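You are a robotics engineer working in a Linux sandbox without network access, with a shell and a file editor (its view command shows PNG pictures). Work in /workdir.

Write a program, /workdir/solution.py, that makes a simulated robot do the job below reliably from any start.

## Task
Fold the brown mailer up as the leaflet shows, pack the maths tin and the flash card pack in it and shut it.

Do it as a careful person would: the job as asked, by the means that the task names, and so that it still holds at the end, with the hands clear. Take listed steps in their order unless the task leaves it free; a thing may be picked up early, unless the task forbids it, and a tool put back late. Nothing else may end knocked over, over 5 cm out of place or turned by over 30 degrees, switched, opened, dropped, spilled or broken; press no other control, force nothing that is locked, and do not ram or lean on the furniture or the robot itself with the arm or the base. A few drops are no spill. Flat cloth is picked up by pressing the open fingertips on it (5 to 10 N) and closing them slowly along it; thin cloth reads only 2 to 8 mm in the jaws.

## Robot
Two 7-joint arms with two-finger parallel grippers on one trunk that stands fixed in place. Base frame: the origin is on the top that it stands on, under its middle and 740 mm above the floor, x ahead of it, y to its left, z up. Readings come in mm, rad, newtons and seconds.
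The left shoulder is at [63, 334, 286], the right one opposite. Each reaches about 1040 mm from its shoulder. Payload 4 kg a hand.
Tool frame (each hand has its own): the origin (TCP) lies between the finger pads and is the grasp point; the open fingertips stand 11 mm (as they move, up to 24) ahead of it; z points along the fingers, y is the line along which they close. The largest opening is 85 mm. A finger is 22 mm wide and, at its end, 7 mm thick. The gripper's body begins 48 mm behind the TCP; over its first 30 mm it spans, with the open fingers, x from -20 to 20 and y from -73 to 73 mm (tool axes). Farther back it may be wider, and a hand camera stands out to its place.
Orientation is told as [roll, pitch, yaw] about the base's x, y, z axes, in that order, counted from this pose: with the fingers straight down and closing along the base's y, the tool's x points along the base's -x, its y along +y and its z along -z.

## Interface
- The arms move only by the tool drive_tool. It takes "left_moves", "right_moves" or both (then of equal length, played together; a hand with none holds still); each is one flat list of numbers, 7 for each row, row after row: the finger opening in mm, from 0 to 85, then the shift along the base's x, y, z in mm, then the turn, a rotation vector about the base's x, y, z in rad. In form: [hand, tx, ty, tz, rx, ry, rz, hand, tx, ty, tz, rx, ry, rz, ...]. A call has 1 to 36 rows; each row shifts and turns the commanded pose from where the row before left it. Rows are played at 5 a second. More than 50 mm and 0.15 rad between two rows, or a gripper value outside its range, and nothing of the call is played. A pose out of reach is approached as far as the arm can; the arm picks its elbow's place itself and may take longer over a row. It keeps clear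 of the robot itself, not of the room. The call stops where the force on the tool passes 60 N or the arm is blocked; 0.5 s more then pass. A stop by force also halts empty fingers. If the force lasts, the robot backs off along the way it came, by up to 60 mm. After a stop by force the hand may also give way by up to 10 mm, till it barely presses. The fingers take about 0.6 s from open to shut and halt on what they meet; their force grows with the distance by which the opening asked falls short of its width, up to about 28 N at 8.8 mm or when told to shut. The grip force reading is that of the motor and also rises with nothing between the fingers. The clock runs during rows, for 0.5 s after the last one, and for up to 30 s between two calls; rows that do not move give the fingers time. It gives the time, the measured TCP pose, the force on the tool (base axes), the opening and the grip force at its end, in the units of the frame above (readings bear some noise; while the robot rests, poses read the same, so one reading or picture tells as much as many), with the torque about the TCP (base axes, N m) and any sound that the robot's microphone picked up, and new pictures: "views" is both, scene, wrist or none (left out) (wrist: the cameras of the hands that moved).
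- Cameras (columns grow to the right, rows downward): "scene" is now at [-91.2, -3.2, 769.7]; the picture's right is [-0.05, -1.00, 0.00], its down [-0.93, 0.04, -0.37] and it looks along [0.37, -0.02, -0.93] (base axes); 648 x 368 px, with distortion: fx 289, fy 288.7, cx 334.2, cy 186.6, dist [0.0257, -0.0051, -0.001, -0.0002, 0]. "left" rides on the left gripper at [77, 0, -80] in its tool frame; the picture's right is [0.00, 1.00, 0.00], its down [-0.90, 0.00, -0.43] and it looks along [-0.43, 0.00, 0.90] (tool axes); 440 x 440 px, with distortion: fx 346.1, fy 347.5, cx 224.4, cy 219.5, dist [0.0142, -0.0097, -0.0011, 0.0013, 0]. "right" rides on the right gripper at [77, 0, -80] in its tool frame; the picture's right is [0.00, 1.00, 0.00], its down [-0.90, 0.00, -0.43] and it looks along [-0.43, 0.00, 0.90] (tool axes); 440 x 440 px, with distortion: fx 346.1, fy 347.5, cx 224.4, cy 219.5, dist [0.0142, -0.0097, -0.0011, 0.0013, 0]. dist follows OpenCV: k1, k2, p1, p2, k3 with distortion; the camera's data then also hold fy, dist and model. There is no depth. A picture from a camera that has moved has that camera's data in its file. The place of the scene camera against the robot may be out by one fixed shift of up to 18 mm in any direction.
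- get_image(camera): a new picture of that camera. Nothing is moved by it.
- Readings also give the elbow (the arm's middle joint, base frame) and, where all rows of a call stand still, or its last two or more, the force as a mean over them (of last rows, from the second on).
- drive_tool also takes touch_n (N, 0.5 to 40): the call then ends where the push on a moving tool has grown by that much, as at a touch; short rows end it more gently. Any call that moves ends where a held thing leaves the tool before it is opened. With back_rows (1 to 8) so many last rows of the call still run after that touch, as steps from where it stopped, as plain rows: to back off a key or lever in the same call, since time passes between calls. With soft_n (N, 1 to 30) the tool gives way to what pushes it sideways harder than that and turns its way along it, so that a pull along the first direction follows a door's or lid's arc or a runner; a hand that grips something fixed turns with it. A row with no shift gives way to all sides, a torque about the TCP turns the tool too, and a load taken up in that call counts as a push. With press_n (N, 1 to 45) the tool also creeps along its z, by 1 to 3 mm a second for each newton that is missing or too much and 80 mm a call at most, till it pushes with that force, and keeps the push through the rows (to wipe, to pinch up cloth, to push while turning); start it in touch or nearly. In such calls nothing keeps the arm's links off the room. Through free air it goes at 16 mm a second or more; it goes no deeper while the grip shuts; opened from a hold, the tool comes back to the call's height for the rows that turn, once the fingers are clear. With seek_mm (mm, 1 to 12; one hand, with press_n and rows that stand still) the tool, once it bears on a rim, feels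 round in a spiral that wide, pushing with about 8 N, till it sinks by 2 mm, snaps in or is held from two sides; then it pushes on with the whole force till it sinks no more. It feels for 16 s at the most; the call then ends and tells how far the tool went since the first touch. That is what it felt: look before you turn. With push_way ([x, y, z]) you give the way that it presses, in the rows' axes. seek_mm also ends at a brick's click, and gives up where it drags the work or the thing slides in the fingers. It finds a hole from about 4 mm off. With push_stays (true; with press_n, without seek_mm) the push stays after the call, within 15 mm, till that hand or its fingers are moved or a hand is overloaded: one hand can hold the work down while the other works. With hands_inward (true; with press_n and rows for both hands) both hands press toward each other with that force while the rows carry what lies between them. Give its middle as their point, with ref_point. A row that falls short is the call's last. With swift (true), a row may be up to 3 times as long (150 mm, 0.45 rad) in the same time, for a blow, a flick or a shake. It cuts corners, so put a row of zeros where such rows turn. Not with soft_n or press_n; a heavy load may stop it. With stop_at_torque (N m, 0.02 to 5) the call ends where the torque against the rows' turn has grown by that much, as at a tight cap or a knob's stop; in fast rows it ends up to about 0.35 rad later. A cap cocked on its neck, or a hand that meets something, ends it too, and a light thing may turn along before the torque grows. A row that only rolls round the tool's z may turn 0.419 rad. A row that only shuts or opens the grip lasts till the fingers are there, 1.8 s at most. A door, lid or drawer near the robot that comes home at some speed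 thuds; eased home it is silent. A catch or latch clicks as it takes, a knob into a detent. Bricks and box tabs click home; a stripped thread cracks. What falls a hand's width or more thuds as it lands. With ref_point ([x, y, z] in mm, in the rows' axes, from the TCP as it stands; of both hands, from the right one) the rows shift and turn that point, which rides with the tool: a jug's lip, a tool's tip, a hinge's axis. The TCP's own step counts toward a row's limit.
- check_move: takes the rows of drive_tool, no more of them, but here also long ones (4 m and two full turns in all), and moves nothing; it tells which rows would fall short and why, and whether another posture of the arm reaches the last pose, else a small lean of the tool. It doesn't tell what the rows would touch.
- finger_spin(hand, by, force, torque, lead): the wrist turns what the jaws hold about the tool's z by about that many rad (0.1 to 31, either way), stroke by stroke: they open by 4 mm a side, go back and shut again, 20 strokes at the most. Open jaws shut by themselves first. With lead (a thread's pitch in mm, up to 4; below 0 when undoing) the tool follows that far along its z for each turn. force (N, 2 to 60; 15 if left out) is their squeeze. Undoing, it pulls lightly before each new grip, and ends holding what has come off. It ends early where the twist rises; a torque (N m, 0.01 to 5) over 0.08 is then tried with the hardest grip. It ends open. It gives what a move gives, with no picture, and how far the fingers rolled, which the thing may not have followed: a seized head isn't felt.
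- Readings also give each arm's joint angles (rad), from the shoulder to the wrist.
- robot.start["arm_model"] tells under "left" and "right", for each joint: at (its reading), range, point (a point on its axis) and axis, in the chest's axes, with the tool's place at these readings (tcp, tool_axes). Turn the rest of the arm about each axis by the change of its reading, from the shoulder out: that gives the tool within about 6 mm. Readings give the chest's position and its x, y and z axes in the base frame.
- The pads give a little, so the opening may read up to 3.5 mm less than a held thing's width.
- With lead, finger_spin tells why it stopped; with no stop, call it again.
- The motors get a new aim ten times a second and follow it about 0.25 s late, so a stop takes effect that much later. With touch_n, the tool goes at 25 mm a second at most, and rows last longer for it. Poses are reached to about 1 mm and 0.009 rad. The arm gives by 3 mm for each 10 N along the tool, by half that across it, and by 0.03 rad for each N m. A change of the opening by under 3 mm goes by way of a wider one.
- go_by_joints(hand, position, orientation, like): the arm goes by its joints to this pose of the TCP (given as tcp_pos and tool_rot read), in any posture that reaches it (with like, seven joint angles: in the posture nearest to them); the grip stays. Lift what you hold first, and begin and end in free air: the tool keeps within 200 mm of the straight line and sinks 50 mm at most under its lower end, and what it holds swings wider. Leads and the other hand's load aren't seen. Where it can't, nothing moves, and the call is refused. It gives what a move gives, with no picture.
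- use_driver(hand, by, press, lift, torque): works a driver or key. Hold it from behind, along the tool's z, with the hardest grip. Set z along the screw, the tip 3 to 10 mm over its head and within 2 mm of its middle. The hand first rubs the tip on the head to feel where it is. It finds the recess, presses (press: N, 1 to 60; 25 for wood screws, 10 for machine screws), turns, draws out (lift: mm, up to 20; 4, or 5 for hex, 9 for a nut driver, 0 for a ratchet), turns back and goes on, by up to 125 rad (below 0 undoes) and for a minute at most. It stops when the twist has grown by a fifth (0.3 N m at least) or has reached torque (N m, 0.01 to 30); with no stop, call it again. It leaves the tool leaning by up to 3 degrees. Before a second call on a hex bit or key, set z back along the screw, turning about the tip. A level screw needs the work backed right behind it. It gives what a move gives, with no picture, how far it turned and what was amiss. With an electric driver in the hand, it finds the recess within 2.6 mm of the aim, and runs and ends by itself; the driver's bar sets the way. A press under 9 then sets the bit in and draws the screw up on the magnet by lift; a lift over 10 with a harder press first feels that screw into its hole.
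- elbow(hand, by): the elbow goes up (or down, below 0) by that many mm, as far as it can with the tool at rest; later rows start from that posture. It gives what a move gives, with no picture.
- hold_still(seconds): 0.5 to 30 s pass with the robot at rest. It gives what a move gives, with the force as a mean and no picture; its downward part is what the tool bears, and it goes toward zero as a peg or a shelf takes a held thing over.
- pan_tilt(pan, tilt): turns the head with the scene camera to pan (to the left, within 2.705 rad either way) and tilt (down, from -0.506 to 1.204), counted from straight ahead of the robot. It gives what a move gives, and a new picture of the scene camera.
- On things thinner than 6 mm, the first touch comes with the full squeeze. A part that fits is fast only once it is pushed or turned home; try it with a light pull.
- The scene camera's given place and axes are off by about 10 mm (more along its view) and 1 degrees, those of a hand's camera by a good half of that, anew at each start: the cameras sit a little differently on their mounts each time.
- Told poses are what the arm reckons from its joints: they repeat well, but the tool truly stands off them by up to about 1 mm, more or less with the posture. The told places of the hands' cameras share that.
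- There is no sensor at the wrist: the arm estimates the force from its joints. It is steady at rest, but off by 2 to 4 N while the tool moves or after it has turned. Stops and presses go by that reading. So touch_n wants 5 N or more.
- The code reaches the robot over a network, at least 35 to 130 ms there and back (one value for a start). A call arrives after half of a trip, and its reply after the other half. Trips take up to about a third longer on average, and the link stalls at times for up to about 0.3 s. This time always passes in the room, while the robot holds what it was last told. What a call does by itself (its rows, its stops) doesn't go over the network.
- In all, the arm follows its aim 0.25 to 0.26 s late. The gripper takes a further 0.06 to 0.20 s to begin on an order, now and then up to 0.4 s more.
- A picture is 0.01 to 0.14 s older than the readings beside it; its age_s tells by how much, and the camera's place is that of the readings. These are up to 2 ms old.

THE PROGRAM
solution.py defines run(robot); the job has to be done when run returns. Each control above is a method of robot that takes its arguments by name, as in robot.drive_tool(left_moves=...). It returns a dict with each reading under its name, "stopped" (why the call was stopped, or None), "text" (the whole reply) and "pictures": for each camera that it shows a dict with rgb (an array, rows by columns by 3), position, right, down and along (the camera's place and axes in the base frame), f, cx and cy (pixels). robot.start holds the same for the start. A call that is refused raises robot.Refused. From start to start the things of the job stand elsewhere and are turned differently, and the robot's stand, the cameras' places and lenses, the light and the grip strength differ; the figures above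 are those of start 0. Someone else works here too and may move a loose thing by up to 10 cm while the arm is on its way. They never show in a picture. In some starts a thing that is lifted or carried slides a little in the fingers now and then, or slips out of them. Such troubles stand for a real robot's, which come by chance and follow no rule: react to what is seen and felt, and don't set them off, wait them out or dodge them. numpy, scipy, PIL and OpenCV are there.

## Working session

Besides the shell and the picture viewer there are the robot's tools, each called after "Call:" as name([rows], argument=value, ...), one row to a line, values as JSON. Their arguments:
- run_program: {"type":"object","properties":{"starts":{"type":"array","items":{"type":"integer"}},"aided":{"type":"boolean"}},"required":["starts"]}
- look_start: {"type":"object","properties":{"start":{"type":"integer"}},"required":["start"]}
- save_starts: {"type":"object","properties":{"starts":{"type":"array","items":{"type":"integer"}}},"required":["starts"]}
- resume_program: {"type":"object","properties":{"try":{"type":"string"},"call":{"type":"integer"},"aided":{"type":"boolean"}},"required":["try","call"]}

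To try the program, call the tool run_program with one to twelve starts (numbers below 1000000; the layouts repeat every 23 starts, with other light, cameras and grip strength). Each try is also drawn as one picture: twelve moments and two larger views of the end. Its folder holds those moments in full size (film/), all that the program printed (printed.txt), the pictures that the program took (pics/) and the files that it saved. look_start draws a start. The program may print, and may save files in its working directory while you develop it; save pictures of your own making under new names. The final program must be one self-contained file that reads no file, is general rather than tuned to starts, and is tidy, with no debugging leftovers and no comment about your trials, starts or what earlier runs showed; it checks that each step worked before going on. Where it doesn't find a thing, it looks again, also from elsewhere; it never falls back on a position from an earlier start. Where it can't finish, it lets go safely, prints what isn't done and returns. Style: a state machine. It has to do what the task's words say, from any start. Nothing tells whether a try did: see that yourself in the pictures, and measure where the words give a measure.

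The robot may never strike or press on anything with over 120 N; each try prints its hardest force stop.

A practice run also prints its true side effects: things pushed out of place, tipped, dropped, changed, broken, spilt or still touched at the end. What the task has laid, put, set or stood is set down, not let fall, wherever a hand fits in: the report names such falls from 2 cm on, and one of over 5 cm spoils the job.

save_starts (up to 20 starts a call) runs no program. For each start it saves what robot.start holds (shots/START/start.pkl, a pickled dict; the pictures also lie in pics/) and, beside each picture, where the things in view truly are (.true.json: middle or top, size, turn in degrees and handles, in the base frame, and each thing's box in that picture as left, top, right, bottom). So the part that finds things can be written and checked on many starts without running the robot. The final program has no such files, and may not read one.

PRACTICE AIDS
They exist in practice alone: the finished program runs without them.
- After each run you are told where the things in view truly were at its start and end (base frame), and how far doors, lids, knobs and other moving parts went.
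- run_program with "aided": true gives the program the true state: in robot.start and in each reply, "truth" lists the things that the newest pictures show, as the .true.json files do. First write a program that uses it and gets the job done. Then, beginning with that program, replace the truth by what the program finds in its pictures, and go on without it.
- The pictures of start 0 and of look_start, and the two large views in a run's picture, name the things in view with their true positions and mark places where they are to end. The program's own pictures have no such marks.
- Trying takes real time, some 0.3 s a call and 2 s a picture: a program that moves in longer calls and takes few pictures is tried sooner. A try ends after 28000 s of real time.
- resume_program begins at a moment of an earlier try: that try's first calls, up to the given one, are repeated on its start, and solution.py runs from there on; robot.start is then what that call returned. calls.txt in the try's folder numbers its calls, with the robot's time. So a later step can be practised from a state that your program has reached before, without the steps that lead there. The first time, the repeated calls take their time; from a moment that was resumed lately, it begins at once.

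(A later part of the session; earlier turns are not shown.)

Call:
run_program(starts=[230,232,233,234,236,238,242,244,247,249,250,251], aided=true)

```text
start 230: the program ran to its end; ended at 696 s after 352 calls; force stops 0; side effects: none; picture: runs/098_start230/film.png
truly, at the start (base frame, mm): brown mailer middle [183.0, -128.0, 2.0], turned 122.0 degrees; maths tin middle [247.0, -449.0, 9.0], turned -152.0 degrees; brown mailer inside top [179.0, -130.0, 3.0], turned 122.0 degrees; flash card pack middle [71.0, 168.0, 9.0], turned 109.0 degrees; brown mailer front wall middle [266.0, -76.0, 2.0], turned to 0.0 degrees (shut 90.0, open 0.0); brown mailer left front ear middle [336.0, -191.0, 2.0], turned to -0.0 degrees (shut 90.0, open 0.0); brown mailer right front ear middle [193.0, 38.0, 2.0], turned to -0.0 degrees (shut 90.0, open 0.0); brown mailer left outer wall middle [257.0, -247.0, 2.0], turned to 0.0 degrees (shut 90.0, open 0.0); brown mailer right outer wall middle [109.0, -9.0, 2.0], turned to 0.0 degrees (shut 90.0, open 0.0); brown mailer left wall top middle [275.0, -276.0, 2.0], turned to 0.0 degrees (shut 90.0, open 0.0); brown mailer right wall top middle [90.0, 20.0, 2.0], turned to 0.0 degrees (shut 90.0, open 0.0); brown mailer left inner wall middle [293.0, -305.0, 2.0], turned to 0.0 degrees (shut 90.0, open 0.0); brown mailer right inner wall middle [72.0, 50.0, 2.0], turned to 0.0 degrees (shut 90.0, open 0.0); brown mailer back wall middle [99.0, -180.0, 2.0], turned to -0.0 degrees (shut 90.0, open 0.0); brown mailer left back ear middle [172.0, -294.0, 2.0], turned to 0.0 degrees (shut 90.0, open 0.0); brown mailer right back ear middle [29.0, -65.0, 2.0], turned to 0.0 degrees (shut 90.0, open 0.0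)
truly, at the end (base frame, mm): brown mailer middle [235.0, 4.0, 2.0], turned 54.0 degrees; brown mailer right wall top middle [297.0, 89.0, 65.0], turned to 88.2 degrees (shut 90.0, open 0.0); brown mailer right outer wall middle [299.0, 92.0, 33.0], turned to 89.5 degrees (shut 90.0, open 0.0); brown mailer right inner wall middle [295.0, 86.0, 34.0], turned to 91.2 degrees (shut 90.0, open 0.0); brown mailer right lid wing middle [288.0, 79.0, 43.0], turned to 103.2 degrees (shut 90.0, open 0.0); brown mailer right front ear middle [329.0, 66.0, 34.0], turned to 89.5 degrees (shut 90.0, open 0.0); brown mailer front wall middle [291.0, -37.0, 33.0], turned to 84.9 degrees (shut 90.0, open 0.0); brown mailer tuck flap middle [286.0, -33.0, 39.0], turned to 88.3 degrees (shut 90.0, open 0.0); brown mailer left front ear middle [205.0, -104.0, 34.0], turned to 89.5 degrees (shut 90.0, open 0.0); brown mailer left wall top middle [173.0, -81.0, 64.0], turned to 92.1 degrees (shut 90.0, open 0.0); brown mailer lid middle [233.0, 6.0, 66.0], turned to 90.3 degrees (shut 90.0, open 0.0); brown mailer left lid wing middle [180.0, -70.0, 43.0], turned to 101.4 degrees (shut 90.0, open 0.0); brown mailer left inner wall middle [176.0, -78.0, 33.0], turned to 87.2 degrees (shut 90.0, open 0.0); brown mailer left outer wall middle [171.0, -84.0, 33.0], turned to 89.5 degrees (shut 90.0, open 0.0); brown mailer back wall middle [181.0, 43.0, 33.0], turned to 88.6 degrees (shut 90.0, open 0.0)
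truly, parts that move: brown mailer front wall turns from 90 (shut) to 0 (open) degrees: 0 at the start, 0 to 90.1 on the way, 84.9 at the end; brown mailer left front ear turns from 90 (shut) to 0 (open) degrees: -0 at the start, -0 to 152.2 on the way, 89.5 at the end; brown mailer right front ear turns from 90 (shut) to 0 (open) degrees: -0 at the start, -0 to 152.4 on the way, 89.5 at the end; brown mailer left outer wall turns from 90 (shut) to 0 (open) degrees: 0 at the start, 0 to 90.4 on the way, 89.5 at the end; brown mailer right outer wall turns from 90 (shut) to 0 (open) degrees: 0 at the start, 0 to 90.4 on the way, 89.5 at the end; brown mailer left wall top turns from 90 (shut) to 0 (open) degrees: 0 at the start, 0 to 99.2 on the way, 92.1 at the end; brown mailer right wall top turns from 90 (shut) to 0 (open) degrees: 0 at the start, 0 to 97.4 on the way, 88.2 at the end; brown mailer left inner wall turns from 90 (shut) to 0 (open) degrees: 0 at the start, 0 to 108.2 on the way, 87.2 at the end
The mailer is folded, packed and shut.

start 232: the program ran to its end; ended at 638 s after 332 calls; force stops 0; side effects: none; picture: runs/098_start232/film.png
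truly, at the start (base frame, mm): brown mailer middle [272.0, 168.0, 2.0], turned 78.0 degrees; maths tin middle [133.0, -154.0, 9.0], turned 113.0 degrees; brown mailer inside top [268.0, 169.0, 3.0], turned 78.0 degrees; flash card pack middle [221.0, 508.0, 9.0], turned 16.0 degrees; brown mailer left front ear middle [339.0, 16.0, 2.0], turned to -0.0 degrees (shut 90.0, open 0.0); brown mailer front wall middle [368.0, 148.0, 2.0], turned to 0.0 degrees (shut 90.0, open 0.0); brown mailer left outer wall middle [243.0, 31.0, 2.0], turned to 0.0 degrees (shut 90.0, open 0.0); brown mailer left wall top middle [236.0, -3.0, 2.0], turned to 0.0 degrees (shut 90.0, open 0.0); brown mailer left inner wall middle [229.0, -37.0, 2.0], turned to 0.0 degrees (shut 90.0, open 0.0); brown mailer right front ear middle [394.0, 280.0, 2.0], turned to -0.0 degrees (shut 90.0, open 0.0); brown mailer left back ear middle [150.0, 56.0, 2.0], turned to 0.0 degrees (shut 90.0, open 0.0); brown mailer back wall middle [176.0, 188.0, 2.0], turned to -0.0 degrees (shut 90.0, open 0.0); brown mailer right outer wall middle [301.0, 305.0, 2.0], turned to 0.0 degrees (shut 90.0, open 0.0); brown mailer right wall top middle [308.0, 339.0, 2.0], turned to 0.0 degrees (shut 90.0, open 0.0); brown mailer right inner wall middle [315.0, 373.0, 2.0], turned to 0.0 degrees (shut 90.0, open 0.0); brown mailer right back ear middle [205.0, 320.0, 2.0], turned to 0.0 degrees (shut 90.0, open 0.0)
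truly, at the end (base frame, mm): brown mailer middle [232.0, 1.0, 2.0], turned 54.0 degrees; brown mailer right wall top middle [294.0, 86.0, 65.0], turned to 89.1 degrees (shut 90.0, open 0.0); brown mailer right outer wall middle [296.0, 89.0, 33.0], turned to 89.5 degrees (shut 90.0, open 0.0); brown mailer right inner wall middle [292.0, 83.0, 34.0], turned to 90.3 degrees (shut 90.0, open 0.0); brown mailer right lid wing middle [285.0, 76.0, 43.0], turned to 103.2 degrees (shut 90.0, open 0.0); brown mailer right front ear middle [326.0, 63.0, 34.0], turned to 89.5 degrees (shut 90.0, open 0.0); brown mailer tuck flap middle [283.0, -36.0, 40.0], turned to 88.4 degrees (shut 90.0, open 0.0); brown mailer front wall middle [288.0, -39.0, 33.0], turned to 85.0 degrees (shut 90.0, open 0.0); brown mailer left front ear middle [202.0, -107.0, 34.0], turned to 89.5 degrees (shut 90.0, open 0.0); brown mailer left wall top middle [170.0, -84.0, 64.0], turned to 92.8 degrees (shut 90.0, open 0.0); brown mailer lid middle [229.0, 3.0, 66.0], turned to 90.1 degrees (shut 90.0, open 0.0); brown mailer left lid wing middle [177.0, -73.0, 43.0], turned to 101.2 degrees (shut 90.0, open 0.0); brown mailer left inner wall middle [172.0, -81.0, 33.0], turned to 86.5 degrees (shut 90.0, open 0.0); brown mailer left outer wall middle [168.0, -86.0, 33.0], turned to 89.5 degrees (shut 90.0, open 0.0); brown mailer back wall middle [178.0, 41.0, 33.0], turned to 88.4 degrees (shut 90.0, open 0.0)
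truly, parts that move: brown mailer left front ear turns from 90 (shut) to 0 (open) degrees: -0 at the start, -0 to 151.2 on the way, 89.5 at the end; brown mailer front wall turns from 90 (shut) to 0 (open) degrees: 0 at the start, 0 to 90 on the way, 85 at the end; brown mailer left outer wall turns from 90 (shut) to 0 (open) degrees: 0 at the start, 0 to 90.4 on the way, 89.5 at the end; brown mailer left wall top turns from 90 (shut) to 0 (open) degrees: 0 at the start, 0 to 98.4 on the way, 92.8 at the end; brown mailer left inner wall turns from 90 (shut) to 0 (open) degrees: 0 at the start, 0 to 106.8 on the way, 86.5 at the end; brown mailer right front ear turns from 90 (shut) to 0 (open) degrees: -0 at the start, -0 to 151.7 on the way, 89.5 at the end; brown mailer left back ear turns from 90 (shut) to 0 (open) degrees: 0 at the start, 0 to 144.9 on the way, 89.6 at the end; brown mailer back wall turns from 90 (shut) to 0 (open) degrees: -0 at the start, -0 to 133.2 on the way, 88.4 at the end
The mailer is folded, packed and shut.

start 233: the program ran to its end; ended at 656 s after 350 calls; force stops 0; side effects: none; picture: runs/098_start233/film.png
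truly, at the start (base frame, mm): brown mailer middle [257.0, 50.0, 2.0], turned 107.0 degrees; maths tin middle [205.0, -326.0, 9.0], turned -59.0 degrees; brown mailer inside top [253.0, 49.0, 3.0], turned 107.0 degrees; flash card pack middle [205.0, 343.0, 9.0], turned 14.0 degrees; brown mailer right front ear middle [310.0, 207.0, 2.0], turned to -0.0 degrees (shut 90.0, open 0.0); brown mailer left front ear middle [389.0, -50.0, 2.0], turned to -0.0 degrees (shut 90.0, open 0.0); brown mailer front wall middle [350.0, 79.0, 2.0], turned to 0.0 degrees (shut 90.0, open 0.0); brown mailer left outer wall middle [298.0, -84.0, 2.0], turned to 0.0 degrees (shut 90.0, open 0.0); brown mailer left wall top middle [308.0, -117.0, 2.0], turned to 0.0 degrees (shut 90.0, open 0.0); brown mailer left inner wall middle [318.0, -150.0, 2.0], turned to 0.0 degrees (shut 90.0, open 0.0); brown mailer right wall top middle [205.0, 217.0, 2.0], turned to 0.0 degrees (shut 90.0, open 0.0); brown mailer right outer wall middle [216.0, 184.0, 2.0], turned to 0.0 degrees (shut 90.0, open 0.0); brown mailer right inner wall middle [195.0, 250.0, 2.0], turned to 0.0 degrees (shut 90.0, open 0.0); brown mailer left back ear middle [204.0, -107.0, 2.0], turned to 0.0 degrees (shut 90.0, open 0.0); brown mailer back wall middle [163.0, 21.0, 2.0], turned to -0.0 degrees (shut 90.0, open 0.0); brown mailer left lid wing middle [105.0, -123.0, 2.0], turned to 0.0 degrees (shut 90.0, open 0.0)
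truly, at the end (base frame, mm): brown mailer middle [237.0, 1.0, 2.0], turned 56.0 degrees; brown mailer right wall top middle [295.0, 89.0, 65.0], turned to 89.7 degrees (shut 90.0, open 0.0); brown mailer right outer wall middle [297.0, 91.0, 33.0], turned to 89.5 degrees (shut 90.0, open 0.0); brown mailer right front ear middle [328.0, 66.0, 34.0], turned to 89.5 degrees (shut 90.0, open 0.0); brown mailer right inner wall middle [293.0, 85.0, 34.0], turned to 89.7 degrees (shut 90.0, open 0.0); brown mailer right lid wing middle [286.0, 78.0, 43.0], turned to 103.2 degrees (shut 90.0, open 0.0); brown mailer front wall middle [294.0, -37.0, 33.0], turned to 84.7 degrees (shut 90.0, open 0.0); brown mailer tuck flap middle [288.0, -34.0, 40.0], turned to 87.4 degrees (shut 90.0, open 0.0); brown mailer left front ear middle [211.0, -108.0, 34.0], turned to 89.5 degrees (shut 90.0, open 0.0); brown mailer left wall top middle [178.0, -86.0, 65.0], turned to 90.2 degrees (shut 90.0, open 0.0); brown mailer lid middle [233.0, 4.0, 66.0], turned to 91.0 degrees (shut 90.0, open 0.0); brown mailer left lid wing middle [183.0, -74.0, 43.0], turned to 101.2 degrees (shut 90.0, open 0.0); brown mailer left outer wall middle [176.0, -89.0, 33.0], turned to 89.5 degrees (shut 90.0, open 0.0); brown mailer back wall middle [180.0, 39.0, 33.0], turned to 87.6 degrees (shut 90.0, open 0.0)
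truly, parts that move: brown mailer right front ear turns from 90 (shut) to 0 (open) degrees: -0 at the start, -0 to 146.8 on the way, 89.5 at the end; brown mailer left front ear turns from 90 (shut) to 0 (open) degrees: -0 at the start, -0 to 152.4 on the way, 89.5 at the end; brown mailer front wall turns from 90 (shut) to 0 (open) degrees: 0 at the start, 0 to 90.1 on the way, 84.7 at the end; brown mailer left outer wall turns from 90 (shut) to 0 (open) degrees: 0 at the start, 0 to 90.4 on the way, 89.5 at the end; brown mailer left wall top turns from 90 (shut) to 0 (open) degrees: 0 at the start, 0 to 99.3 on the way, 90.2 at the end; brown mailer left inner wall turns from 90 (shut) to 0 (open) degrees: 0 at the start, 0 to 109.2 on the way, 89.1 at the end; brown mailer right wall top turns from 90 (shut) to 0 (open) degrees: 0 at the start, 0 to 94.4 on the way, 89.7 at the end; brown mailer right outer wall turns from 90 (shut) to 0 (open) degrees: 0 at the start, 0 to 90.4 on the way, 89.5 at the end
The mailer is folded, packed and shut.

start 234: the program ran to its end; ended at 650 s after 349 calls; force stops 0; side effects: none; picture: runs/098_start234/film.png
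truly, at the start (base frame, mm): brown mailer middle [196.0, -13.0, 2.0], turned 78.0 degrees; maths tin middle [194.0, -336.0, 9.0], turned -101.0 degrees; brown mailer inside top [192.0, -12.0, 3.0], turned 78.0 degrees; flash card pack middle [193.0, 400.0, 9.0], turned -164.0 degrees; brown mailer front wall middle [292.0, -33.0, 2.0], turned to 0.0 degrees (shut 90.0, open 0.0); brown mailer left front ear middle [263.0, -165.0, 2.0], turned to -0.0 degrees (shut 90.0, open 0.0); brown mailer right front ear middle [319.0, 99.0, 2.0], turned to -0.0 degrees (shut 90.0, open 0.0); brown mailer right inner wall middle [240.0, 192.0, 2.0], turned to 0.0 degrees (shut 90.0, open 0.0); brown mailer right wall top middle [232.0, 158.0, 2.0], turned to 0.0 degrees (shut 90.0, open 0.0); brown mailer right outer wall middle [225.0, 124.0, 2.0], turned to 0.0 degrees (shut 90.0, open 0.0); brown mailer left outer wall middle [167.0, -150.0, 2.0], turned to 0.0 degrees (shut 90.0, open 0.0); brown mailer left wall top middle [160.0, -184.0, 2.0], turned to 0.0 degrees (shut 90.0, open 0.0); brown mailer left inner wall middle [153.0, -218.0, 2.0], turned to 0.0 degrees (shut 90.0, open 0.0)
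truly, at the end (base frame, mm): brown mailer middle [231.0, 2.0, 2.0], turned 54.0 degrees; brown mailer right wall top middle [292.0, 87.0, 65.0], turned to 88.3 degrees (shut 90.0, open 0.0); brown mailer right outer wall middle [294.0, 90.0, 33.0], turned to 89.5 degrees (shut 90.0, open 0.0); brown mailer right front ear middle [324.0, 64.0, 34.0], turned to 89.5 degrees (shut 90.0, open 0.0); brown mailer right inner wall middle [290.0, 84.0, 34.0], turned to 91.1 degrees (shut 90.0, open 0.0); brown mailer right lid wing middle [283.0, 77.0, 43.0], turned to 103.2 degrees (shut 90.0, open 0.0); brown mailer front wall middle [287.0, -39.0, 33.0], turned to 84.6 degrees (shut 90.0, open 0.0); brown mailer tuck flap middle [281.0, -35.0, 40.0], turned to 87.8 degrees (shut 90.0, open 0.0); brown mailer left front ear middle [201.0, -106.0, 34.0], turned to 89.5 degrees (shut 90.0, open 0.0); brown mailer left wall top middle [169.0, -83.0, 65.0], turned to 89.7 degrees (shut 90.0, open 0.0); brown mailer lid middle [227.0, 4.0, 66.0], turned to 90.6 degrees (shut 90.0, open 0.0); brown mailer left lid wing middle [175.0, -72.0, 43.0], turned to 101.3 degrees (shut 90.0, open 0.0); brown mailer left outer wall middle [167.0, -86.0, 33.0], turned to 89.5 degrees (shut 90.0, open 0.0); brown mailer back wall middle [176.0, 42.0, 33.0], turned to 87.8 degrees (shut 90.0, open 0.0)
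truly, parts that move: brown mailer front wall turns from 90 (shut) to 0 (open) degrees: 0 at the start, 0 to 90.3 on the way, 84.6 at the end; brown mailer left front ear turns from 90 (shut) to 0 (open) degrees: -0 at the start, -0 to 152.9 on the way, 89.5 at the end; brown mailer right front ear turns from 90 (shut) to 0 (open) degrees: -0 at the start, -0 to 150.9 on the way, 89.5 at the end; brown mailer right inner wall turns from 90 (shut) to 0 (open) degrees: 0 at the start, 0 to 108.1 on the way, 91.1 at the end; brown mailer right wall top turns from 90 (shut) to 0 (open) degrees: 0 at the start, 0 to 92.3 on the way, 88.3 at the end; brown mailer right outer wall turns from 90 (shut) to 0 (open) degrees: 0 at the start, 0 to 90.4 on the way, 89.5 at the end; brown mailer left outer wall turns from 90 (shut) to 0 (open) degrees: 0 at the start, 0 to 90.4 on the way, 89.5 at the end; brown mailer left wall top turns from 90 (shut) to 0 (open) degrees: 0 at the start, 0 to 99 on the way, 89.7 at the end
The mailer is folded, packed and shut.

start 236: the program ran to its end; ended at 699 s after 368 calls; force stops 0; side effects: none; picture: runs/098_start236/film.png
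truly, at the start (base frame, mm): brown mailer middle [211.0, 50.0, 2.0], turned 96.0 degrees; maths tin middle [217.0, -380.0, 9.0], turned 85.0 degrees; brown mailer inside top [207.0, 49.0, 3.0], turned 96.0 degrees; flash card pack middle [216.0, 397.0, 9.0], turned -144.0 degrees; brown mailer right front ear middle [294.0, 193.0, 2.0], turned to -0.0 degrees (shut 90.0, open 0.0); brown mailer left front ear middle [320.0, -75.0, 2.0], turned to -0.0 degrees (shut 90.0, open 0.0); brown mailer front wall middle [308.0, 59.0, 2.0], turned to 0.0 degrees (shut 90.0, open 0.0); brown mailer right outer wall middle [198.0, 189.0, 2.0], turned to 0.0 degrees (shut 90.0, open 0.0); brown mailer right wall top middle [194.0, 224.0, 2.0], turned to 0.0 degrees (shut 90.0, open 0.0); brown mailer left inner wall middle [231.0, -158.0, 2.0], turned to 0.0 degrees (shut 90.0, open 0.0); brown mailer right inner wall middle [191.0, 258.0, 2.0], turned to 0.0 degrees (shut 90.0, open 0.0); brown mailer left wall top middle [228.0, -124.0, 2.0], turned to 0.0 degrees (shut 90.0, open 0.0); brown mailer left outer wall middle [224.0, -90.0, 2.0], turned to 0.0 degrees (shut 90.0, open 0.0); brown mailer right back ear middle [102.0, 175.0, 2.0], turned to 0.0 degrees (shut 90.0, open 0.0); brown mailer left back ear middle [128.0, -94.0, 2.0], turned to 0.0 degrees (shut 90.0, open 0.0)
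truly, at the end (base frame, mm): brown mailer middle [231.0, 1.0, 2.0], turned 54.0 degrees; brown mailer right wall top middle [294.0, 86.0, 64.0], turned to 92.4 degrees (shut 90.0, open 0.0); brown mailer right outer wall middle [295.0, 89.0, 33.0], turned to 89.6 degrees (shut 90.0, open 0.0); brown mailer right lid wing middle [285.0, 76.0, 43.0], turned to 103.2 degrees (shut 90.0, open 0.0); brown mailer right inner wall middle [291.0, 83.0, 33.0], turned to 86.9 degrees (shut 90.0, open 0.0); brown mailer right front ear middle [325.0, 63.0, 34.0], turned to 89.5 degrees (shut 90.0, open 0.0); brown mailer tuck flap middle [282.0, -36.0, 40.0], turned to 88.8 degrees (shut 90.0, open 0.0); brown mailer front wall middle [287.0, -40.0, 33.0], turned to 85.1 degrees (shut 90.0, open 0.0); brown mailer left front ear middle [201.0, -107.0, 34.0], turned to 89.5 degrees (shut 90.0, open 0.0); brown mailer left wall top middle [169.0, -84.0, 64.0], turned to 93.2 degrees (shut 90.0, open 0.0); brown mailer lid middle [229.0, 3.0, 66.0], turned to 89.7 degrees (shut 90.0, open 0.0); brown mailer left lid wing middle [176.0, -73.0, 43.0], turned to 101.6 degrees (shut 90.0, open 0.0); brown mailer left inner wall middle [171.0, -81.0, 33.0], turned to 86.1 degrees (shut 90.0, open 0.0); brown mailer left outer wall middle [167.0, -86.0, 33.0], turned to 89.6 degrees (shut 90.0, open 0.0); brown mailer back wall middle [177.0, 41.0, 33.0], turned to 88.8 degrees (shut 90.0, open 0.0)
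truly, parts that move: brown mailer right front ear turns from 90 (shut) to 0 (open) degrees: -0 at the start, -0 to 151.9 on the way, 89.5 at the end; brown mailer left front ear turns from 90 (shut) to 0 (open) degrees: -0 at the start, -0 to 151.3 on the way, 89.5 at the end; brown mailer front wall turns from 90 (shut) to 0 (open) degrees: 0 at the start, 0 to 90.2 on the way, 85.1 at the end; brown mailer right outer wall turns from 90 (shut) to 0 (open) degrees: 0 at the start, 0 to 90 on the way, 89.6 at the end; brown mailer right wall top turns from 90 (shut) to 0 (open) degrees: 0 at the start, 0 to 97.6 on the way, 92.4 at the end; brown mailer left inner wall turns from 90 (shut) to 0 (open) degrees: 0 at the start, 0 to 110.1 on the way, 86.1 at the end; brown mailer right inner wall turns from 90 (shut) to 0 (open) degrees: 0 at the start, 0 to 109.3 on the way, 86.9 at the end; brown mailer left wall top turns from 90 (shut) to 0 (open) degrees: 0 at the start, 0 to 99.4 on the way, 93.2 at the end
Could not pack the maths tin: stopped in row 27 (right hand): the held thing left the tool; the commanded pose is now the measured one
The mailer is folded, packed and shut.

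start 238: the program ran to its end; ended at 644 s after 334 calls; force stops 0; side effects: none; picture: runs/098_start238/film.png
truly, at the start (base frame, mm): brown mailer middle [257.0, -74.0, 2.0], turned 87.0 degrees; maths tin middle [307.0, -410.0, 9.0], turned 103.0 degrees; brown mailer inside top [253.0, -74.0, 3.0], turned 87.0 degrees; flash card pack middle [168.0, 232.0, 9.0], turned 145.0 degrees; brown mailer right front ear middle [362.0, 55.0, 2.0], turned to -0.0 degrees (shut 90.0, open 0.0); brown mailer left front ear middle [346.0, -214.0, 2.0], turned to -0.0 degrees (shut 90.0, open 0.0); brown mailer left inner wall middle [245.0, -283.0, 2.0], turned to 0.0 degrees (shut 90.0, open 0.0); brown mailer front wall middle [355.0, -80.0, 2.0], turned to 0.0 degrees (shut 90.0, open 0.0); brown mailer left wall top middle [247.0, -249.0, 2.0], turned to 0.0 degrees (shut 90.0, open 0.0); brown mailer left outer wall middle [249.0, -214.0, 2.0], turned to 0.0 degrees (shut 90.0, open 0.0); brown mailer right outer wall middle [266.0, 66.0, 2.0], turned to 0.0 degrees (shut 90.0, open 0.0); brown mailer right wall top middle [268.0, 100.0, 2.0], turned to 0.0 degrees (shut 90.0, open 0.0); brown mailer right inner wall middle [270.0, 135.0, 2.0], turned to 0.0 degrees (shut 90.0, open 0.0); brown mailer left back ear middle [153.0, -203.0, 2.0], turned to 0.0 degrees (shut 90.0, open 0.0)
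truly, at the end (base frame, mm): brown mailer middle [228.0, 5.0, 2.0], turned 54.0 degrees; brown mailer right wall top middle [290.0, 90.0, 65.0], turned to 88.6 degrees (shut 90.0, open 0.0); brown mailer right outer wall middle [292.0, 93.0, 33.0], turned to 89.6 degrees (shut 90.0, open 0.0); brown mailer right front ear middle [322.0, 67.0, 34.0], turned to 89.5 degrees (shut 90.0, open 0.0); brown mailer right lid wing middle [282.0, 79.0, 44.0], turned to 103.2 degrees (shut 90.0, open 0.0); brown mailer right inner wall middle [288.0, 87.0, 34.0], turned to 90.7 degrees (shut 90.0, open 0.0); brown mailer tuck flap middle [279.0, -32.0, 40.0], turned to 89.9 degrees (shut 90.0, open 0.0); brown mailer front wall middle [284.0, -36.0, 33.0], turned to 84.7 degrees (shut 90.0, open 0.0); brown mailer left front ear middle [198.0, -103.0, 34.0], turned to 89.5 degrees (shut 90.0, open 0.0); brown mailer left wall top middle [166.0, -80.0, 65.0], turned to 90.1 degrees (shut 90.0, open 0.0); brown mailer lid middle [226.0, 6.0, 67.0], turned to 88.6 degrees (shut 90.0, open 0.0); brown mailer left lid wing middle [174.0, -70.0, 44.0], turned to 101.6 degrees (shut 90.0, open 0.0); brown mailer left outer wall middle [164.0, -83.0, 33.0], turned to 89.5 degrees (shut 90.0, open 0.0); brown mailer back wall middle [174.0, 44.0, 33.0], turned to 89.6 degrees (shut 90.0, open 0.0)
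truly, parts that move: brown mailer right front ear turns from 90 (shut) to 0 (open) degrees: -0 at the start, -0 to 152.6 on the way, 89.5 at the end; brown mailer left front ear turns from 90 (shut) to 0 (open) degrees: -0 at the start, -0 to 152 on the way, 89.5 at the end; brown mailer left inner wall turns from 90 (shut) to 0 (open) degrees: 0 at the start, 0 to 109.6 on the way, 89.2 at the end; brown mailer front wall turns from 90 (shut) to 0 (open) degrees: 0 at the start, 0 to 90.1 on the way, 84.7 at the end; brown mailer left wall top turns from 90 (shut) to 0 (open) degrees: 0 at the start, 0 to 99.2 on the way, 90.1 at the end; brown mailer left outer wall turns from 90 (shut) to 0 (open) degrees: 0 at the start, 0 to 90.4 on the way, 89.5 at the end; brown mailer right outer wall turns from 90 (shut) to 0 (open) degrees: 0 at the start, 0 to 90.4 on the way, 89.6 at the end; brown mailer right wall top turns from 90 (shut) to 0 (open) degrees: 0 at the start, 0 to 92.9 on the way, 88.6 at the end
The mailer is folded, packed and shut.

start 242: the program ran to its end; ended at 625 s after 334 calls; force stops 0; side effects: none; picture: runs/098_start242/film.png
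truly, at the start (base frame, mm): brown mailer middle [277.0, 90.0, 2.0], turned 107.0 degrees; maths tin middle [68.0, -205.0, 9.0], turned 10.0 degrees; brown mailer inside top [274.0, 89.0, 3.0], turned 107.0 degrees; flash card pack middle [339.0, 395.0, 9.0], turned 94.0 degrees; brown mailer left front ear middle [410.0, -10.0, 2.0], turned to -0.0 degrees (shut 90.0, open 0.0); brown mailer left outer wall middle [319.0, -44.0, 2.0], turned to 0.0 degrees (shut 90.0, open 0.0); brown mailer left wall top middle [329.0, -77.0, 2.0], turned to 0.0 degrees (shut 90.0, open 0.0); brown mailer left inner wall middle [340.0, -110.0, 2.0], turned to 0.0 degrees (shut 90.0, open 0.0); brown mailer front wall middle [371.0, 119.0, 2.0], turned to 0.0 degrees (shut 90.0, open 0.0); brown mailer left back ear middle [225.0, -68.0, 2.0], turned to 0.0 degrees (shut 90.0, open 0.0); brown mailer back wall middle [184.0, 61.0, 2.0], turned to -0.0 degrees (shut 90.0, open 0.0); brown mailer right front ear middle [330.0, 247.0, 2.0], turned to -0.0 degrees (shut 90.0, open 0.0); brown mailer left lid wing middle [126.0, -83.0, 2.0], turned to 0.0 degrees (shut 90.0, open 0.0); brown mailer right outer wall middle [236.0, 224.0, 2.0], turned to 0.0 degrees (shut 90.0, open 0.0); brown mailer lid middle [92.0, 32.0, 2.0], turned to -0.0 degrees (shut 90.0, open 0.0); brown mailer right wall top middle [226.0, 257.0, 2.0], turned to 0.0 degrees (shut 90.0, open 0.0)
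truly, at the end (base frame, mm): brown mailer middle [234.0, -2.0, 2.0], turned 54.0 degrees; brown mailer right wall top middle [296.0, 83.0, 65.0], turned to 87.9 degrees (shut 90.0, open 0.0); brown mailer right outer wall middle [298.0, 86.0, 33.0], turned to 89.5 degrees (shut 90.0, open 0.0); brown mailer right inner wall middle [294.0, 80.0, 34.0], turned to 91.4 degrees (shut 90.0, open 0.0); brown mailer right lid wing middle [287.0, 73.0, 43.0], turned to 103.2 degrees (shut 90.0, open 0.0); brown mailer right front ear middle [328.0, 60.0, 34.0], turned to 89.5 degrees (shut 90.0, open 0.0); brown mailer front wall middle [290.0, -43.0, 33.0], turned to 84.6 degrees (shut 90.0, open 0.0); brown mailer tuck flap middle [285.0, -39.0, 38.0], turned to 87.9 degrees (shut 90.0, open 0.0); brown mailer left front ear middle [204.0, -110.0, 34.0], turned to 89.5 degrees (shut 90.0, open 0.0); brown mailer left wall top middle [172.0, -87.0, 65.0], turned to 89.4 degrees (shut 90.0, open 0.0); brown mailer left lid wing middle [179.0, -76.0, 42.0], turned to 101.3 degrees (shut 90.0, open 0.0); brown mailer lid middle [232.0, 0.0, 66.0], turned to 90.7 degrees (shut 90.0, open 0.0); brown mailer left outer wall middle [170.0, -90.0, 33.0], turned to 89.5 degrees (shut 90.0, open 0.0); brown mailer back wall middle [180.0, 37.0, 33.0], turned to 88.4 degrees (shut 90.0, open 0.0)
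truly, parts that move: brown mailer left front ear turns from 90 (shut) to 0 (open) degrees: -0 at the start, -0 to 152 on the way, 89.5 at the end; brown mailer left outer wall turns from 90 (shut) to 0 (open) degrees: 0 at the start, 0 to 90.4 on the way, 89.5 at the end; brown mailer left wall top turns from 90 (shut) to 0 (open) degrees: 0 at the start, 0 to 99.2 on the way, 89.4 at the end; brown mailer left inner wall turns from 90 (shut) to 0 (open) degrees: 0 at the start, 0 to 107.3 on the way, 89.9 at the end; brown mailer front wall turns from 90 (shut) to 0 (open) degrees: 0 at the start, 0 to 90.1 on the way, 84.6 at the end; brown mailer left back ear turns from 90 (shut) to 0 (open) degrees: 0 at the start, -1.5 to 142.9 on the way, 89.6 at the end; brown mailer back wall turns from 90 (shut) to 0 (open) degrees: -0 at the start, -0 to 135.4 on the way, 88.4 at the end; brown mailer right front ear turns from 90 (shut) to 0 (open) degrees: -0 at the start, -0 to 151.5 on the way, 89.5 at the end
The mailer is folded, packed and shut.

start 244: the program ran to its end; ended at 634 s after 331 calls; force stops 0; side effects: none; picture: runs/098_start244/film.png
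truly, at the start (base frame, mm): brown mailer middle [205.0, 183.0, 2.0], turned 80.0 degrees; maths tin middle [174.0, -182.0, 9.0], turned -56.0 degrees; brown mailer inside top [201.0, 183.0, 3.0], turned 80.0 degrees; flash card pack middle [229.0, 561.0, 9.0], turned 25.0 degrees; brown mailer left front ear middle [277.0, 33.0, 2.0], turned to -0.0 degrees (shut 90.0, open 0.0); brown mailer front wall middle [302.0, 166.0, 2.0], turned to 0.0 degrees (shut 90.0, open 0.0); brown mailer left outer wall middle [181.0, 45.0, 2.0], turned to 0.0 degrees (shut 90.0, open 0.0); brown mailer left wall top middle [175.0, 11.0, 2.0], turned to 0.0 degrees (shut 90.0, open 0.0); brown mailer right inner wall middle [241.0, 389.0, 2.0], turned to 0.0 degrees (shut 90.0, open 0.0); brown mailer left inner wall middle [169.0, -23.0, 2.0], turned to 0.0 degrees (shut 90.0, open 0.0); brown mailer right front ear middle [324.0, 299.0, 2.0], turned to -0.0 degrees (shut 90.0, open 0.0); brown mailer right wall top middle [235.0, 355.0, 2.0], turned to 0.0 degrees (shut 90.0, open 0.0); brown mailer left back ear middle [87.0, 67.0, 2.0], turned to 0.0 degrees (shut 90.0, open 0.0); brown mailer right outer wall middle [229.0, 321.0, 2.0], turned to 0.0 degrees (shut 90.0, open 0.0)
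truly, at the end (base frame, mm): brown mailer middle [236.0, 2.0, 2.0], turned 54.0 degrees; brown mailer right wall top middle [298.0, 86.0, 65.0], turned to 86.2 degrees (shut 90.0, open 0.0); brown mailer right outer wall middle [300.0, 89.0, 33.0], turned to 89.6 degrees (shut 90.0, open 0.0); brown mailer right inner wall middle [296.0, 83.0, 34.0], turned to 93.1 degrees (shut 90.0, open 0.0); brown mailer right lid wing middle [289.0, 76.0, 43.0], turned to 103.2 degrees (shut 90.0, open 0.0); brown mailer right front ear middle [330.0, 63.0, 34.0], turned to 89.5 degrees (shut 90.0, open 0.0); brown mailer front wall middle [292.0, -40.0, 33.0], turned to 84.7 degrees (shut 90.0, open 0.0); brown mailer tuck flap middle [286.0, -36.0, 39.0], turned to 88.5 degrees (shut 90.0, open 0.0); brown mailer left front ear middle [205.0, -106.0, 34.0], turned to 89.5 degrees (shut 90.0, open 0.0); brown mailer left wall top middle [173.0, -83.0, 65.0], turned to 90.6 degrees (shut 90.0, open 0.0); brown mailer lid middle [233.0, 3.0, 66.0], turned to 90.0 degrees (shut 90.0, open 0.0); brown mailer left lid wing middle [180.0, -72.0, 43.0], turned to 101.3 degrees (shut 90.0, open 0.0); brown mailer left inner wall middle [176.0, -80.0, 33.0], turned to 88.7 degrees (shut 90.0, open 0.0); brown mailer left outer wall middle [171.0, -86.0, 33.0], turned to 89.5 degrees (shut 90.0, open 0.0); brown mailer back wall middle [182.0, 42.0, 33.0], turned to 88.6 degrees (shut 90.0, open 0.0)
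truly, parts that move: brown mailer left front ear turns from 90 (shut) to 0 (open) degrees: -0 at the start, -0 to 149.5 on the way, 89.5 at the end; brown mailer front wall turns from 90 (shut) to 0 (open) degrees: 0 at the start, 0 to 89.9 on the way, 84.7 at the end; brown mailer left outer wall turns from 90 (shut) to 0 (open) degrees: 0 at the start, 0 to 90.4 on the way, 89.5 at the end; brown mailer left wall top turns from 90 (shut) to 0 (open) degrees: 0 at the start, 0 to 98.2 on the way, 90.6 at the end; brown mailer right inner wall turns from 90 (shut) to 0 (open) degrees: 0 at the start, 0 to 109.2 on the way, 93.1 at the end; brown mailer left inner wall turns from 90 (shut) to 0 (open) degrees: 0 at the start, 0 to 106.6 on the way, 88.7 at the end; brown mailer right front ear turns from 90 (shut) to 0 (open) degrees: -0 at the start, -0 to 152.5 on the way, 89.5 at the end; brown mailer right wall top turns from 90 (shut) to 0 (open) degrees: 0 at the start, 0 to 93.8 on the way, 86.2 at the end
The mailer is folded, packed and shut.

start 247: the program ran to its end; ended at 738 s after 401 calls; force stops 0; side effects: none; picture: runs/098_start247/film.png
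truly, at the start (base frame, mm): brown mailer middle [199.0, 106.0, 2.0], turned 112.0 degrees; maths tin middle [172.0, -207.0, 9.0], turned -49.0 degrees; brown mailer inside top [195.0, 105.0, 3.0], turned 112.0 degrees; flash card pack middle [20.0, 466.0, 9.0], turned 25.0 degrees; brown mailer left front ear middle [338.0, 17.0, 2.0], turned to -0.0 degrees (shut 90.0, open 0.0); brown mailer left outer wall middle [250.0, -24.0, 2.0], turned to 0.0 degrees (shut 90.0, open 0.0); brown mailer left wall top middle [263.0, -56.0, 2.0], turned to 0.0 degrees (shut 90.0, open 0.0); brown mailer left inner wall middle [276.0, -88.0, 2.0], turned to 0.0 degrees (shut 90.0, open 0.0); brown mailer front wall middle [290.0, 143.0, 2.0], turned to 0.0 degrees (shut 90.0, open 0.0); brown mailer left back ear middle [159.0, -55.0, 2.0], turned to 0.0 degrees (shut 90.0, open 0.0); brown mailer back wall middle [108.0, 70.0, 2.0], turned to -0.0 degrees (shut 90.0, open 0.0); brown mailer right front ear middle [239.0, 267.0, 2.0], turned to -0.0 degrees (shut 90.0, open 0.0); brown mailer right outer wall middle [147.0, 237.0, 2.0], turned to 0.0 degrees (shut 90.0, open 0.0); brown mailer left lid wing middle [61.0, -78.0, 2.0], turned to 0.0 degrees (shut 90.0, open 0.0); brown mailer right wall top middle [134.0, 269.0, 2.0], turned to 0.0 degrees (shut 90.0, open 0.0); brown mailer lid middle [18.0, 35.0, 2.0], turned to -0.0 degrees (shut 90.0, open 0.0)
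truly, at the end (base frame, mm): brown mailer middle [232.0, 2.0, 2.0], turned 53.0 degrees; brown mailer right wall top middle [294.0, 86.0, 64.0], turned to 91.0 degrees (shut 90.0, open 0.0); brown mailer right outer wall middle [296.0, 89.0, 33.0], turned to 89.5 degrees (shut 90.0, open 0.0); brown mailer right lid wing middle [285.0, 76.0, 44.0], turned to 103.2 degrees (shut 90.0, open 0.0); brown mailer right inner wall middle [292.0, 83.0, 33.0], turned to 88.3 degrees (shut 90.0, open 0.0); brown mailer right front ear middle [326.0, 63.0, 34.0], turned to 89.5 degrees (shut 90.0, open 0.0); brown mailer tuck flap middle [282.0, -36.0, 40.0], turned to 88.5 degrees (shut 90.0, open 0.0); brown mailer front wall middle [287.0, -40.0, 33.0], turned to 84.8 degrees (shut 90.0, open 0.0); brown mailer left front ear middle [201.0, -106.0, 34.0], turned to 89.5 degrees (shut 90.0, open 0.0); brown mailer left wall top middle [169.0, -83.0, 64.0], turned to 91.5 degrees (shut 90.0, open 0.0); brown mailer lid middle [229.0, 4.0, 67.0], turned to 89.9 degrees (shut 90.0, open 0.0); brown mailer left lid wing middle [176.0, -72.0, 43.0], turned to 101.5 degrees (shut 90.0, open 0.0); brown mailer left inner wall middle [171.0, -80.0, 33.0], turned to 87.9 degrees (shut 90.0, open 0.0); brown mailer left outer wall middle [167.0, -86.0, 33.0], turned to 89.5 degrees (shut 90.0, open 0.0); brown mailer back wall middle [177.0, 42.0, 33.0], turned to 88.4 degrees (shut 90.0, open 0.0)
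truly, parts that move: brown mailer left front ear turns from 90 (shut) to 0 (open) degrees: -0 at the start, -0 to 151.2 on the way, 89.5 at the end; brown mailer left outer wall turns from 90 (shut) to 0 (open) degrees: 0 at the start, 0 to 90.4 on the way, 89.5 at the end; brown mailer left wall top turns from 90 (shut) to 0 (open) degrees: 0 at the start, 0 to 99.2 on the way, 91.5 at the end; brown mailer left inner wall turns from 90 (shut) to 0 (open) degrees: 0 at the start, 0 to 109.2 on the way, 87.9 at the end; brown mailer front wall turns from 90 (shut) to 0 (open) degrees: 0 at the start, 0 to 89.9 on the way, 84.8 at the end; brown mailer left back ear turns from 90 (shut) to 0 (open) degrees: 0 at the start, 0 to 145.7 on the way, 89.6 at the end; brown mailer back wall turns from 90 (shut) to 0 (open) degrees: -0 at the start, -0 to 133 on the way, 88.4 at the end; brown mailer right front ear turns from 90 (shut) to 0 (open) degrees: -0 at the start, -0 to 152.5 on the way, 89.5 at the end
Could not pack the maths tin: the maths tin has been moved
The mailer is folded, packed and shut.

start 249: the program ran to its end; ended at 664 s after 335 calls; force stops 0; side effects: none; picture: runs/098_start249/film.png
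truly, at the start (base frame, mm): brown mailer middle [191.0, 99.0, 2.0], turned 113.0 degrees; maths tin middle [40.0, -178.0, 9.0], turned -178.0 degrees; brown mailer inside top [187.0, 97.0, 3.0], turned 113.0 degrees; flash card pack middle [227.0, 430.0, 9.0], turned 7.0 degrees; brown mailer left front ear middle [333.0, 13.0, 2.0], turned to -0.0 degrees (shut 90.0, open 0.0); brown mailer front wall middle [281.0, 138.0, 2.0], turned to 0.0 degrees (shut 90.0, open 0.0); brown mailer left outer wall middle [247.0, -30.0, 2.0], turned to 0.0 degrees (shut 90.0, open 0.0); brown mailer left wall top middle [260.0, -62.0, 2.0], turned to 0.0 degrees (shut 90.0, open 0.0); brown mailer left inner wall middle [274.0, -93.0, 2.0], turned to 0.0 degrees (shut 90.0, open 0.0); brown mailer right front ear middle [226.0, 261.0, 2.0], turned to -0.0 degrees (shut 90.0, open 0.0); brown mailer left back ear middle [156.0, -63.0, 2.0], turned to 0.0 degrees (shut 90.0, open 0.0); brown mailer back wall middle [101.0, 60.0, 2.0], turned to -0.0 degrees (shut 90.0, open 0.0); brown mailer right outer wall middle [135.0, 227.0, 2.0], turned to 0.0 degrees (shut 90.0, open 0.0); brown mailer right wall top middle [121.0, 259.0, 2.0], turned to 0.0 degrees (shut 90.0, open 0.0); brown mailer right back ear middle [49.0, 184.0, 2.0], turned to 0.0 degrees (shut 90.0, open 0.0); brown mailer right inner wall middle [108.0, 291.0, 2.0], turned to 0.0 degrees (shut 90.0, open 0.0)
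truly, at the end (base frame, mm): brown mailer middle [235.0, 1.0, 2.0], turned 52.0 degrees; brown mailer right wall top middle [299.0, 84.0, 65.0], turned to 87.5 degrees (shut 90.0, open 0.0); brown mailer right outer wall middle [302.0, 86.0, 33.0], turned to 89.5 degrees (shut 90.0, open 0.0); brown mailer right inner wall middle [297.0, 81.0, 34.0], turned to 91.8 degrees (shut 90.0, open 0.0); brown mailer right lid wing middle [289.0, 74.0, 43.0], turned to 103.2 degrees (shut 90.0, open 0.0); brown mailer right front ear middle [330.0, 59.0, 34.0], turned to 89.5 degrees (shut 90.0, open 0.0); brown mailer front wall middle [289.0, -42.0, 33.0], turned to 84.8 degrees (shut 90.0, open 0.0); brown mailer tuck flap middle [284.0, -38.0, 39.0], turned to 87.4 degrees (shut 90.0, open 0.0); brown mailer left front ear middle [201.0, -106.0, 34.0], turned to 89.5 degrees (shut 90.0, open 0.0); brown mailer left wall top middle [170.0, -82.0, 64.0], turned to 91.6 degrees (shut 90.0, open 0.0); brown mailer lid middle [231.0, 3.0, 66.0], turned to 91.1 degrees (shut 90.0, open 0.0); brown mailer left lid wing middle [176.0, -71.0, 43.0], turned to 101.1 degrees (shut 90.0, open 0.0); brown mailer left inner wall middle [172.0, -79.0, 33.0], turned to 87.8 degrees (shut 90.0, open 0.0); brown mailer left outer wall middle [168.0, -85.0, 33.0], turned to 89.5 degrees (shut 90.0, open 0.0); brown mailer back wall middle [181.0, 43.0, 33.0], turned to 87.6 degrees (shut 90.0, open 0.0)
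truly, parts that move: brown mailer left front ear turns from 90 (shut) to 0 (open) degrees: -0 at the start, -0 to 150.3 on the way, 89.5 at the end; brown mailer front wall turns from 90 (shut) to 0 (open) degrees: 0 at the start, 0 to 90.2 on the way, 84.8 at the end; brown mailer left outer wall turns from 90 (shut) to 0 (open) degrees: 0 at the start, 0 to 90.4 on the way, 89.5 at the end; brown mailer left wall top turns from 90 (shut) to 0 (open) degrees: 0 at the start, 0 to 98.6 on the way, 91.6 at the end; brown mailer left inner wall turns from 90 (shut) to 0 (open) degrees: 0 at the start, 0 to 109.5 on the way, 87.8 at the end; brown mailer right front ear turns from 90 (shut) to 0 (open) degrees: -0 at the start, -0 to 152.9 on the way, 89.5 at the end; brown mailer left back ear turns from 90 (shut) to 0 (open) degrees: 0 at the start, 0 to 143.2 on the way, 89.6 at the end; brown mailer back wall turns from 90 (shut) to 0 (open) degrees: -0 at the start, -0 to 133.7 on the way, 87.6 at the end
The mailer is folded, packed and shut.

start 250: the program ran to its end; ended at 706 s after 367 calls; force stops 0; side effects: none; picture: runs/098_start250/film.png
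truly, at the start (base frame, mm): brown mailer middle [219.0, -6.0, 2.0], turned 114.0 degrees; maths tin middle [195.0, -356.0, 9.0], turned -128.0 degrees; brown mailer inside top [215.0, -8.0, 3.0], turned 114.0 degrees; flash card pack middle [235.0, 364.0, 9.0], turned 91.0 degrees; brown mailer left inner wall middle [304.0, -198.0, 2.0], turned to 0.0 degrees (shut 90.0, open 0.0); brown mailer left front ear middle [362.0, -90.0, 2.0], turned to -0.0 degrees (shut 90.0, open 0.0); brown mailer left wall top middle [290.0, -166.0, 2.0], turned to 0.0 degrees (shut 90.0, open 0.0); brown mailer left outer wall middle [276.0, -134.0, 2.0], turned to 0.0 degrees (shut 90.0, open 0.0); brown mailer right front ear middle [252.0, 156.0, 2.0], turned to -0.0 degrees (shut 90.0, open 0.0); brown mailer front wall middle [308.0, 33.0, 2.0], turned to 0.0 degrees (shut 90.0, open 0.0); brown mailer left back ear middle [185.0, -169.0, 2.0], turned to 0.0 degrees (shut 90.0, open 0.0); brown mailer right outer wall middle [162.0, 121.0, 2.0], turned to 0.0 degrees (shut 90.0, open 0.0); brown mailer right wall top middle [148.0, 153.0, 2.0], turned to 0.0 degrees (shut 90.0, open 0.0)
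truly, at the end (base frame, mm): brown mailer middle [233.0, -2.0, 2.0], turned 54.0 degrees; brown mailer right wall top middle [295.0, 83.0, 64.0], turned to 91.7 degrees (shut 90.0, open 0.0); brown mailer right outer wall middle [297.0, 86.0, 33.0], turned to 89.5 degrees (shut 90.0, open 0.0); brown mailer right lid wing middle [285.0, 73.0, 43.0], turned to 103.2 degrees (shut 90.0, open 0.0); brown mailer right inner wall middle [292.0, 80.0, 33.0], turned to 87.7 degrees (shut 90.0, open 0.0); brown mailer right front ear middle [326.0, 60.0, 34.0], turned to 89.5 degrees (shut 90.0, open 0.0); brown mailer front wall middle [289.0, -43.0, 33.0], turned to 84.9 degrees (shut 90.0, open 0.0); brown mailer tuck flap middle [284.0, -39.0, 40.0], turned to 88.0 degrees (shut 90.0, open 0.0); brown mailer left front ear middle [203.0, -111.0, 34.0], turned to 89.5 degrees (shut 90.0, open 0.0); brown mailer left wall top middle [171.0, -88.0, 64.0], turned to 91.9 degrees (shut 90.0, open 0.0); brown mailer left lid wing middle [177.0, -76.0, 43.0], turned to 101.2 degrees (shut 90.0, open 0.0); brown mailer lid middle [230.0, 0.0, 66.0], turned to 90.4 degrees (shut 90.0, open 0.0); brown mailer left inner wall middle [173.0, -84.0, 33.0], turned to 87.5 degrees (shut 90.0, open 0.0); brown mailer left outer wall middle [169.0, -90.0, 33.0], turned to 89.5 degrees (shut 90.0, open 0.0); brown mailer back wall middle [178.0, 37.0, 33.0], turned to 88.0 degrees (shut 90.0, open 0.0)
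truly, parts that move: brown mailer left inner wall turns from 90 (shut) to 0 (open) degrees: 0 at the start, 0 to 107.4 on the way, 87.5 at the end; brown mailer left front ear turns from 90 (shut) to 0 (open) degrees: -0 at the start, -0 to 151.6 on the way, 89.5 at the end; brown mailer left wall top turns from 90 (shut) to 0 (open) degrees: 0 at the start, 0 to 99.1 on the way, 91.9 at the end; brown mailer left outer wall turns from 90 (shut) to 0 (open) degrees: 0 at the start, 0 to 90.4 on the way, 89.5 at the end; brown mailer right front ear turns from 90 (shut) to 0 (open) degrees: -0 at the start, -0 to 152.2 on the way, 89.5 at the end; brown mailer front wall turns from 90 (shut) to 0 (open) degrees: 0 at the start, 0 to 89.9 on the way, 84.9 at the end; brown mailer left back ear turns from 90 (shut) to 0 (open) degrees: 0 at the start, 0 to 144.1 on the way, 89.6 at the end; brown mailer right outer wall turns from 90 (shut) to 0 (open) degrees: 0 at the start, 0 to 90.4 on the way, 89.5 at the end
Could not pack the flash cards: the flash card pack is not under the hand
The mailer is folded, packed and shut.

start 251: the program ran to its end; ended at 688 s after 349 calls; force stops 0; side effects: none; picture: runs/098_start251/film.png
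truly, at the start (base frame, mm): brown mailer middle [236.0, -25.0, 2.0], turned 117.0 degrees; maths tin middle [250.0, -328.0, 9.0], turned 180.0 degrees; brown mailer inside top [232.0, -26.0, 3.0], turned 117.0 degrees; flash card pack middle [307.0, 299.0, 9.0], turned 122.0 degrees; brown mailer left front ear middle [383.0, -101.0, 2.0], turned to -0.0 degrees (shut 90.0, open 0.0); brown mailer left inner wall middle [330.0, -211.0, 2.0], turned to 0.0 degrees (shut 90.0, open 0.0); brown mailer left wall top middle [315.0, -181.0, 2.0], turned to 0.0 degrees (shut 90.0, open 0.0); brown mailer left outer wall middle [299.0, -150.0, 2.0], turned to 0.0 degrees (shut 90.0, open 0.0); brown mailer right front ear middle [262.0, 139.0, 2.0], turned to -0.0 degrees (shut 90.0, open 0.0); brown mailer front wall middle [323.0, 20.0, 2.0], turned to 0.0 degrees (shut 90.0, open 0.0); brown mailer left back ear middle [210.0, -188.0, 2.0], turned to 0.0 degrees (shut 90.0, open 0.0); brown mailer right outer wall middle [173.0, 100.0, 2.0], turned to 0.0 degrees (shut 90.0, open 0.0); brown mailer right wall top middle [157.0, 132.0, 2.0], turned to 0.0 degrees (shut 90.0, open 0.0); brown mailer right inner wall middle [142.0, 162.0, 2.0], turned to 0.0 degrees (shut 90.0, open 0.0); brown mailer back wall middle [148.0, -69.0, 2.0], turned to -0.0 degrees (shut 90.0, open 0.0)
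truly, at the end (base frame, mm): brown mailer middle [229.0, 0.0, 2.0], turned 53.0 degrees; brown mailer right wall top middle [293.0, 84.0, 65.0], turned to 89.9 degrees (shut 90.0, open 0.0); brown mailer right outer wall middle [294.0, 86.0, 33.0], turned to 89.5 degrees (shut 90.0, open 0.0); brown mailer right inner wall middle [290.0, 81.0, 34.0], turned to 89.5 degrees (shut 90.0, open 0.0); brown mailer right lid wing middle [283.0, 74.0, 43.0], turned to 103.2 degrees (shut 90.0, open 0.0); brown mailer right front ear middle [324.0, 60.0, 34.0], turned to 89.5 degrees (shut 90.0, open 0.0); brown mailer front wall middle [284.0, -42.0, 33.0], turned to 84.7 degrees (shut 90.0, open 0.0); brown mailer tuck flap middle [279.0, -38.0, 40.0], turned to 88.0 degrees (shut 90.0, open 0.0); brown mailer left front ear middle [197.0, -108.0, 34.0], turned to 89.5 degrees (shut 90.0, open 0.0); brown mailer left wall top middle [165.0, -84.0, 65.0], turned to 89.6 degrees (shut 90.0, open 0.0); brown mailer lid middle [226.0, 2.0, 66.0], turned to 90.4 degrees (shut 90.0, open 0.0); brown mailer left lid wing middle [172.0, -73.0, 43.0], turned to 101.4 degrees (shut 90.0, open 0.0); brown mailer left outer wall middle [163.0, -87.0, 33.0], turned to 89.5 degrees (shut 90.0, open 0.0); brown mailer back wall middle [175.0, 40.0, 33.0], turned to 88.1 degrees (shut 90.0, open 0.0)
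truly, parts that move: brown mailer left front ear turns from 90 (shut) to 0 (open) degrees: -0 at the start, -0 to 151.7 on the way, 89.5 at the end; brown mailer left inner wall turns from 90 (shut) to 0 (open) degrees: 0 at the start, 0 to 109.2 on the way, 89.8 at the end; brown mailer left wall top turns from 90 (shut) to 0 (open) degrees: 0 at the start, 0 to 98.9 on the way, 89.6 at the end; brown mailer left outer wall turns from 90 (shut) to 0 (open) degrees: 0 at the start, 0 to 90.4 on the way, 89.5 at the end; brown mailer right front ear turns from 90 (shut) to 0 (open) degrees: -0 at the start, -0 to 151.2 on the way, 89.5 at the end; brown mailer front wall turns from 90 (shut) to 0 (open) degrees: 0 at the start, 0 to 90.2 on the way, 84.7 at the end; brown mailer left back ear turns from 90 (shut) to 0 (open) degrees: 0 at the start, -0.1 to 145.9 on the way, 89.6 at the end; brown mailer right outer wall turns from 90 (shut) to 0 (open) degrees: 0 at the start, 0 to 90.4 on the way, 89.5 at the end
The mailer is folded, packed and shut.
```

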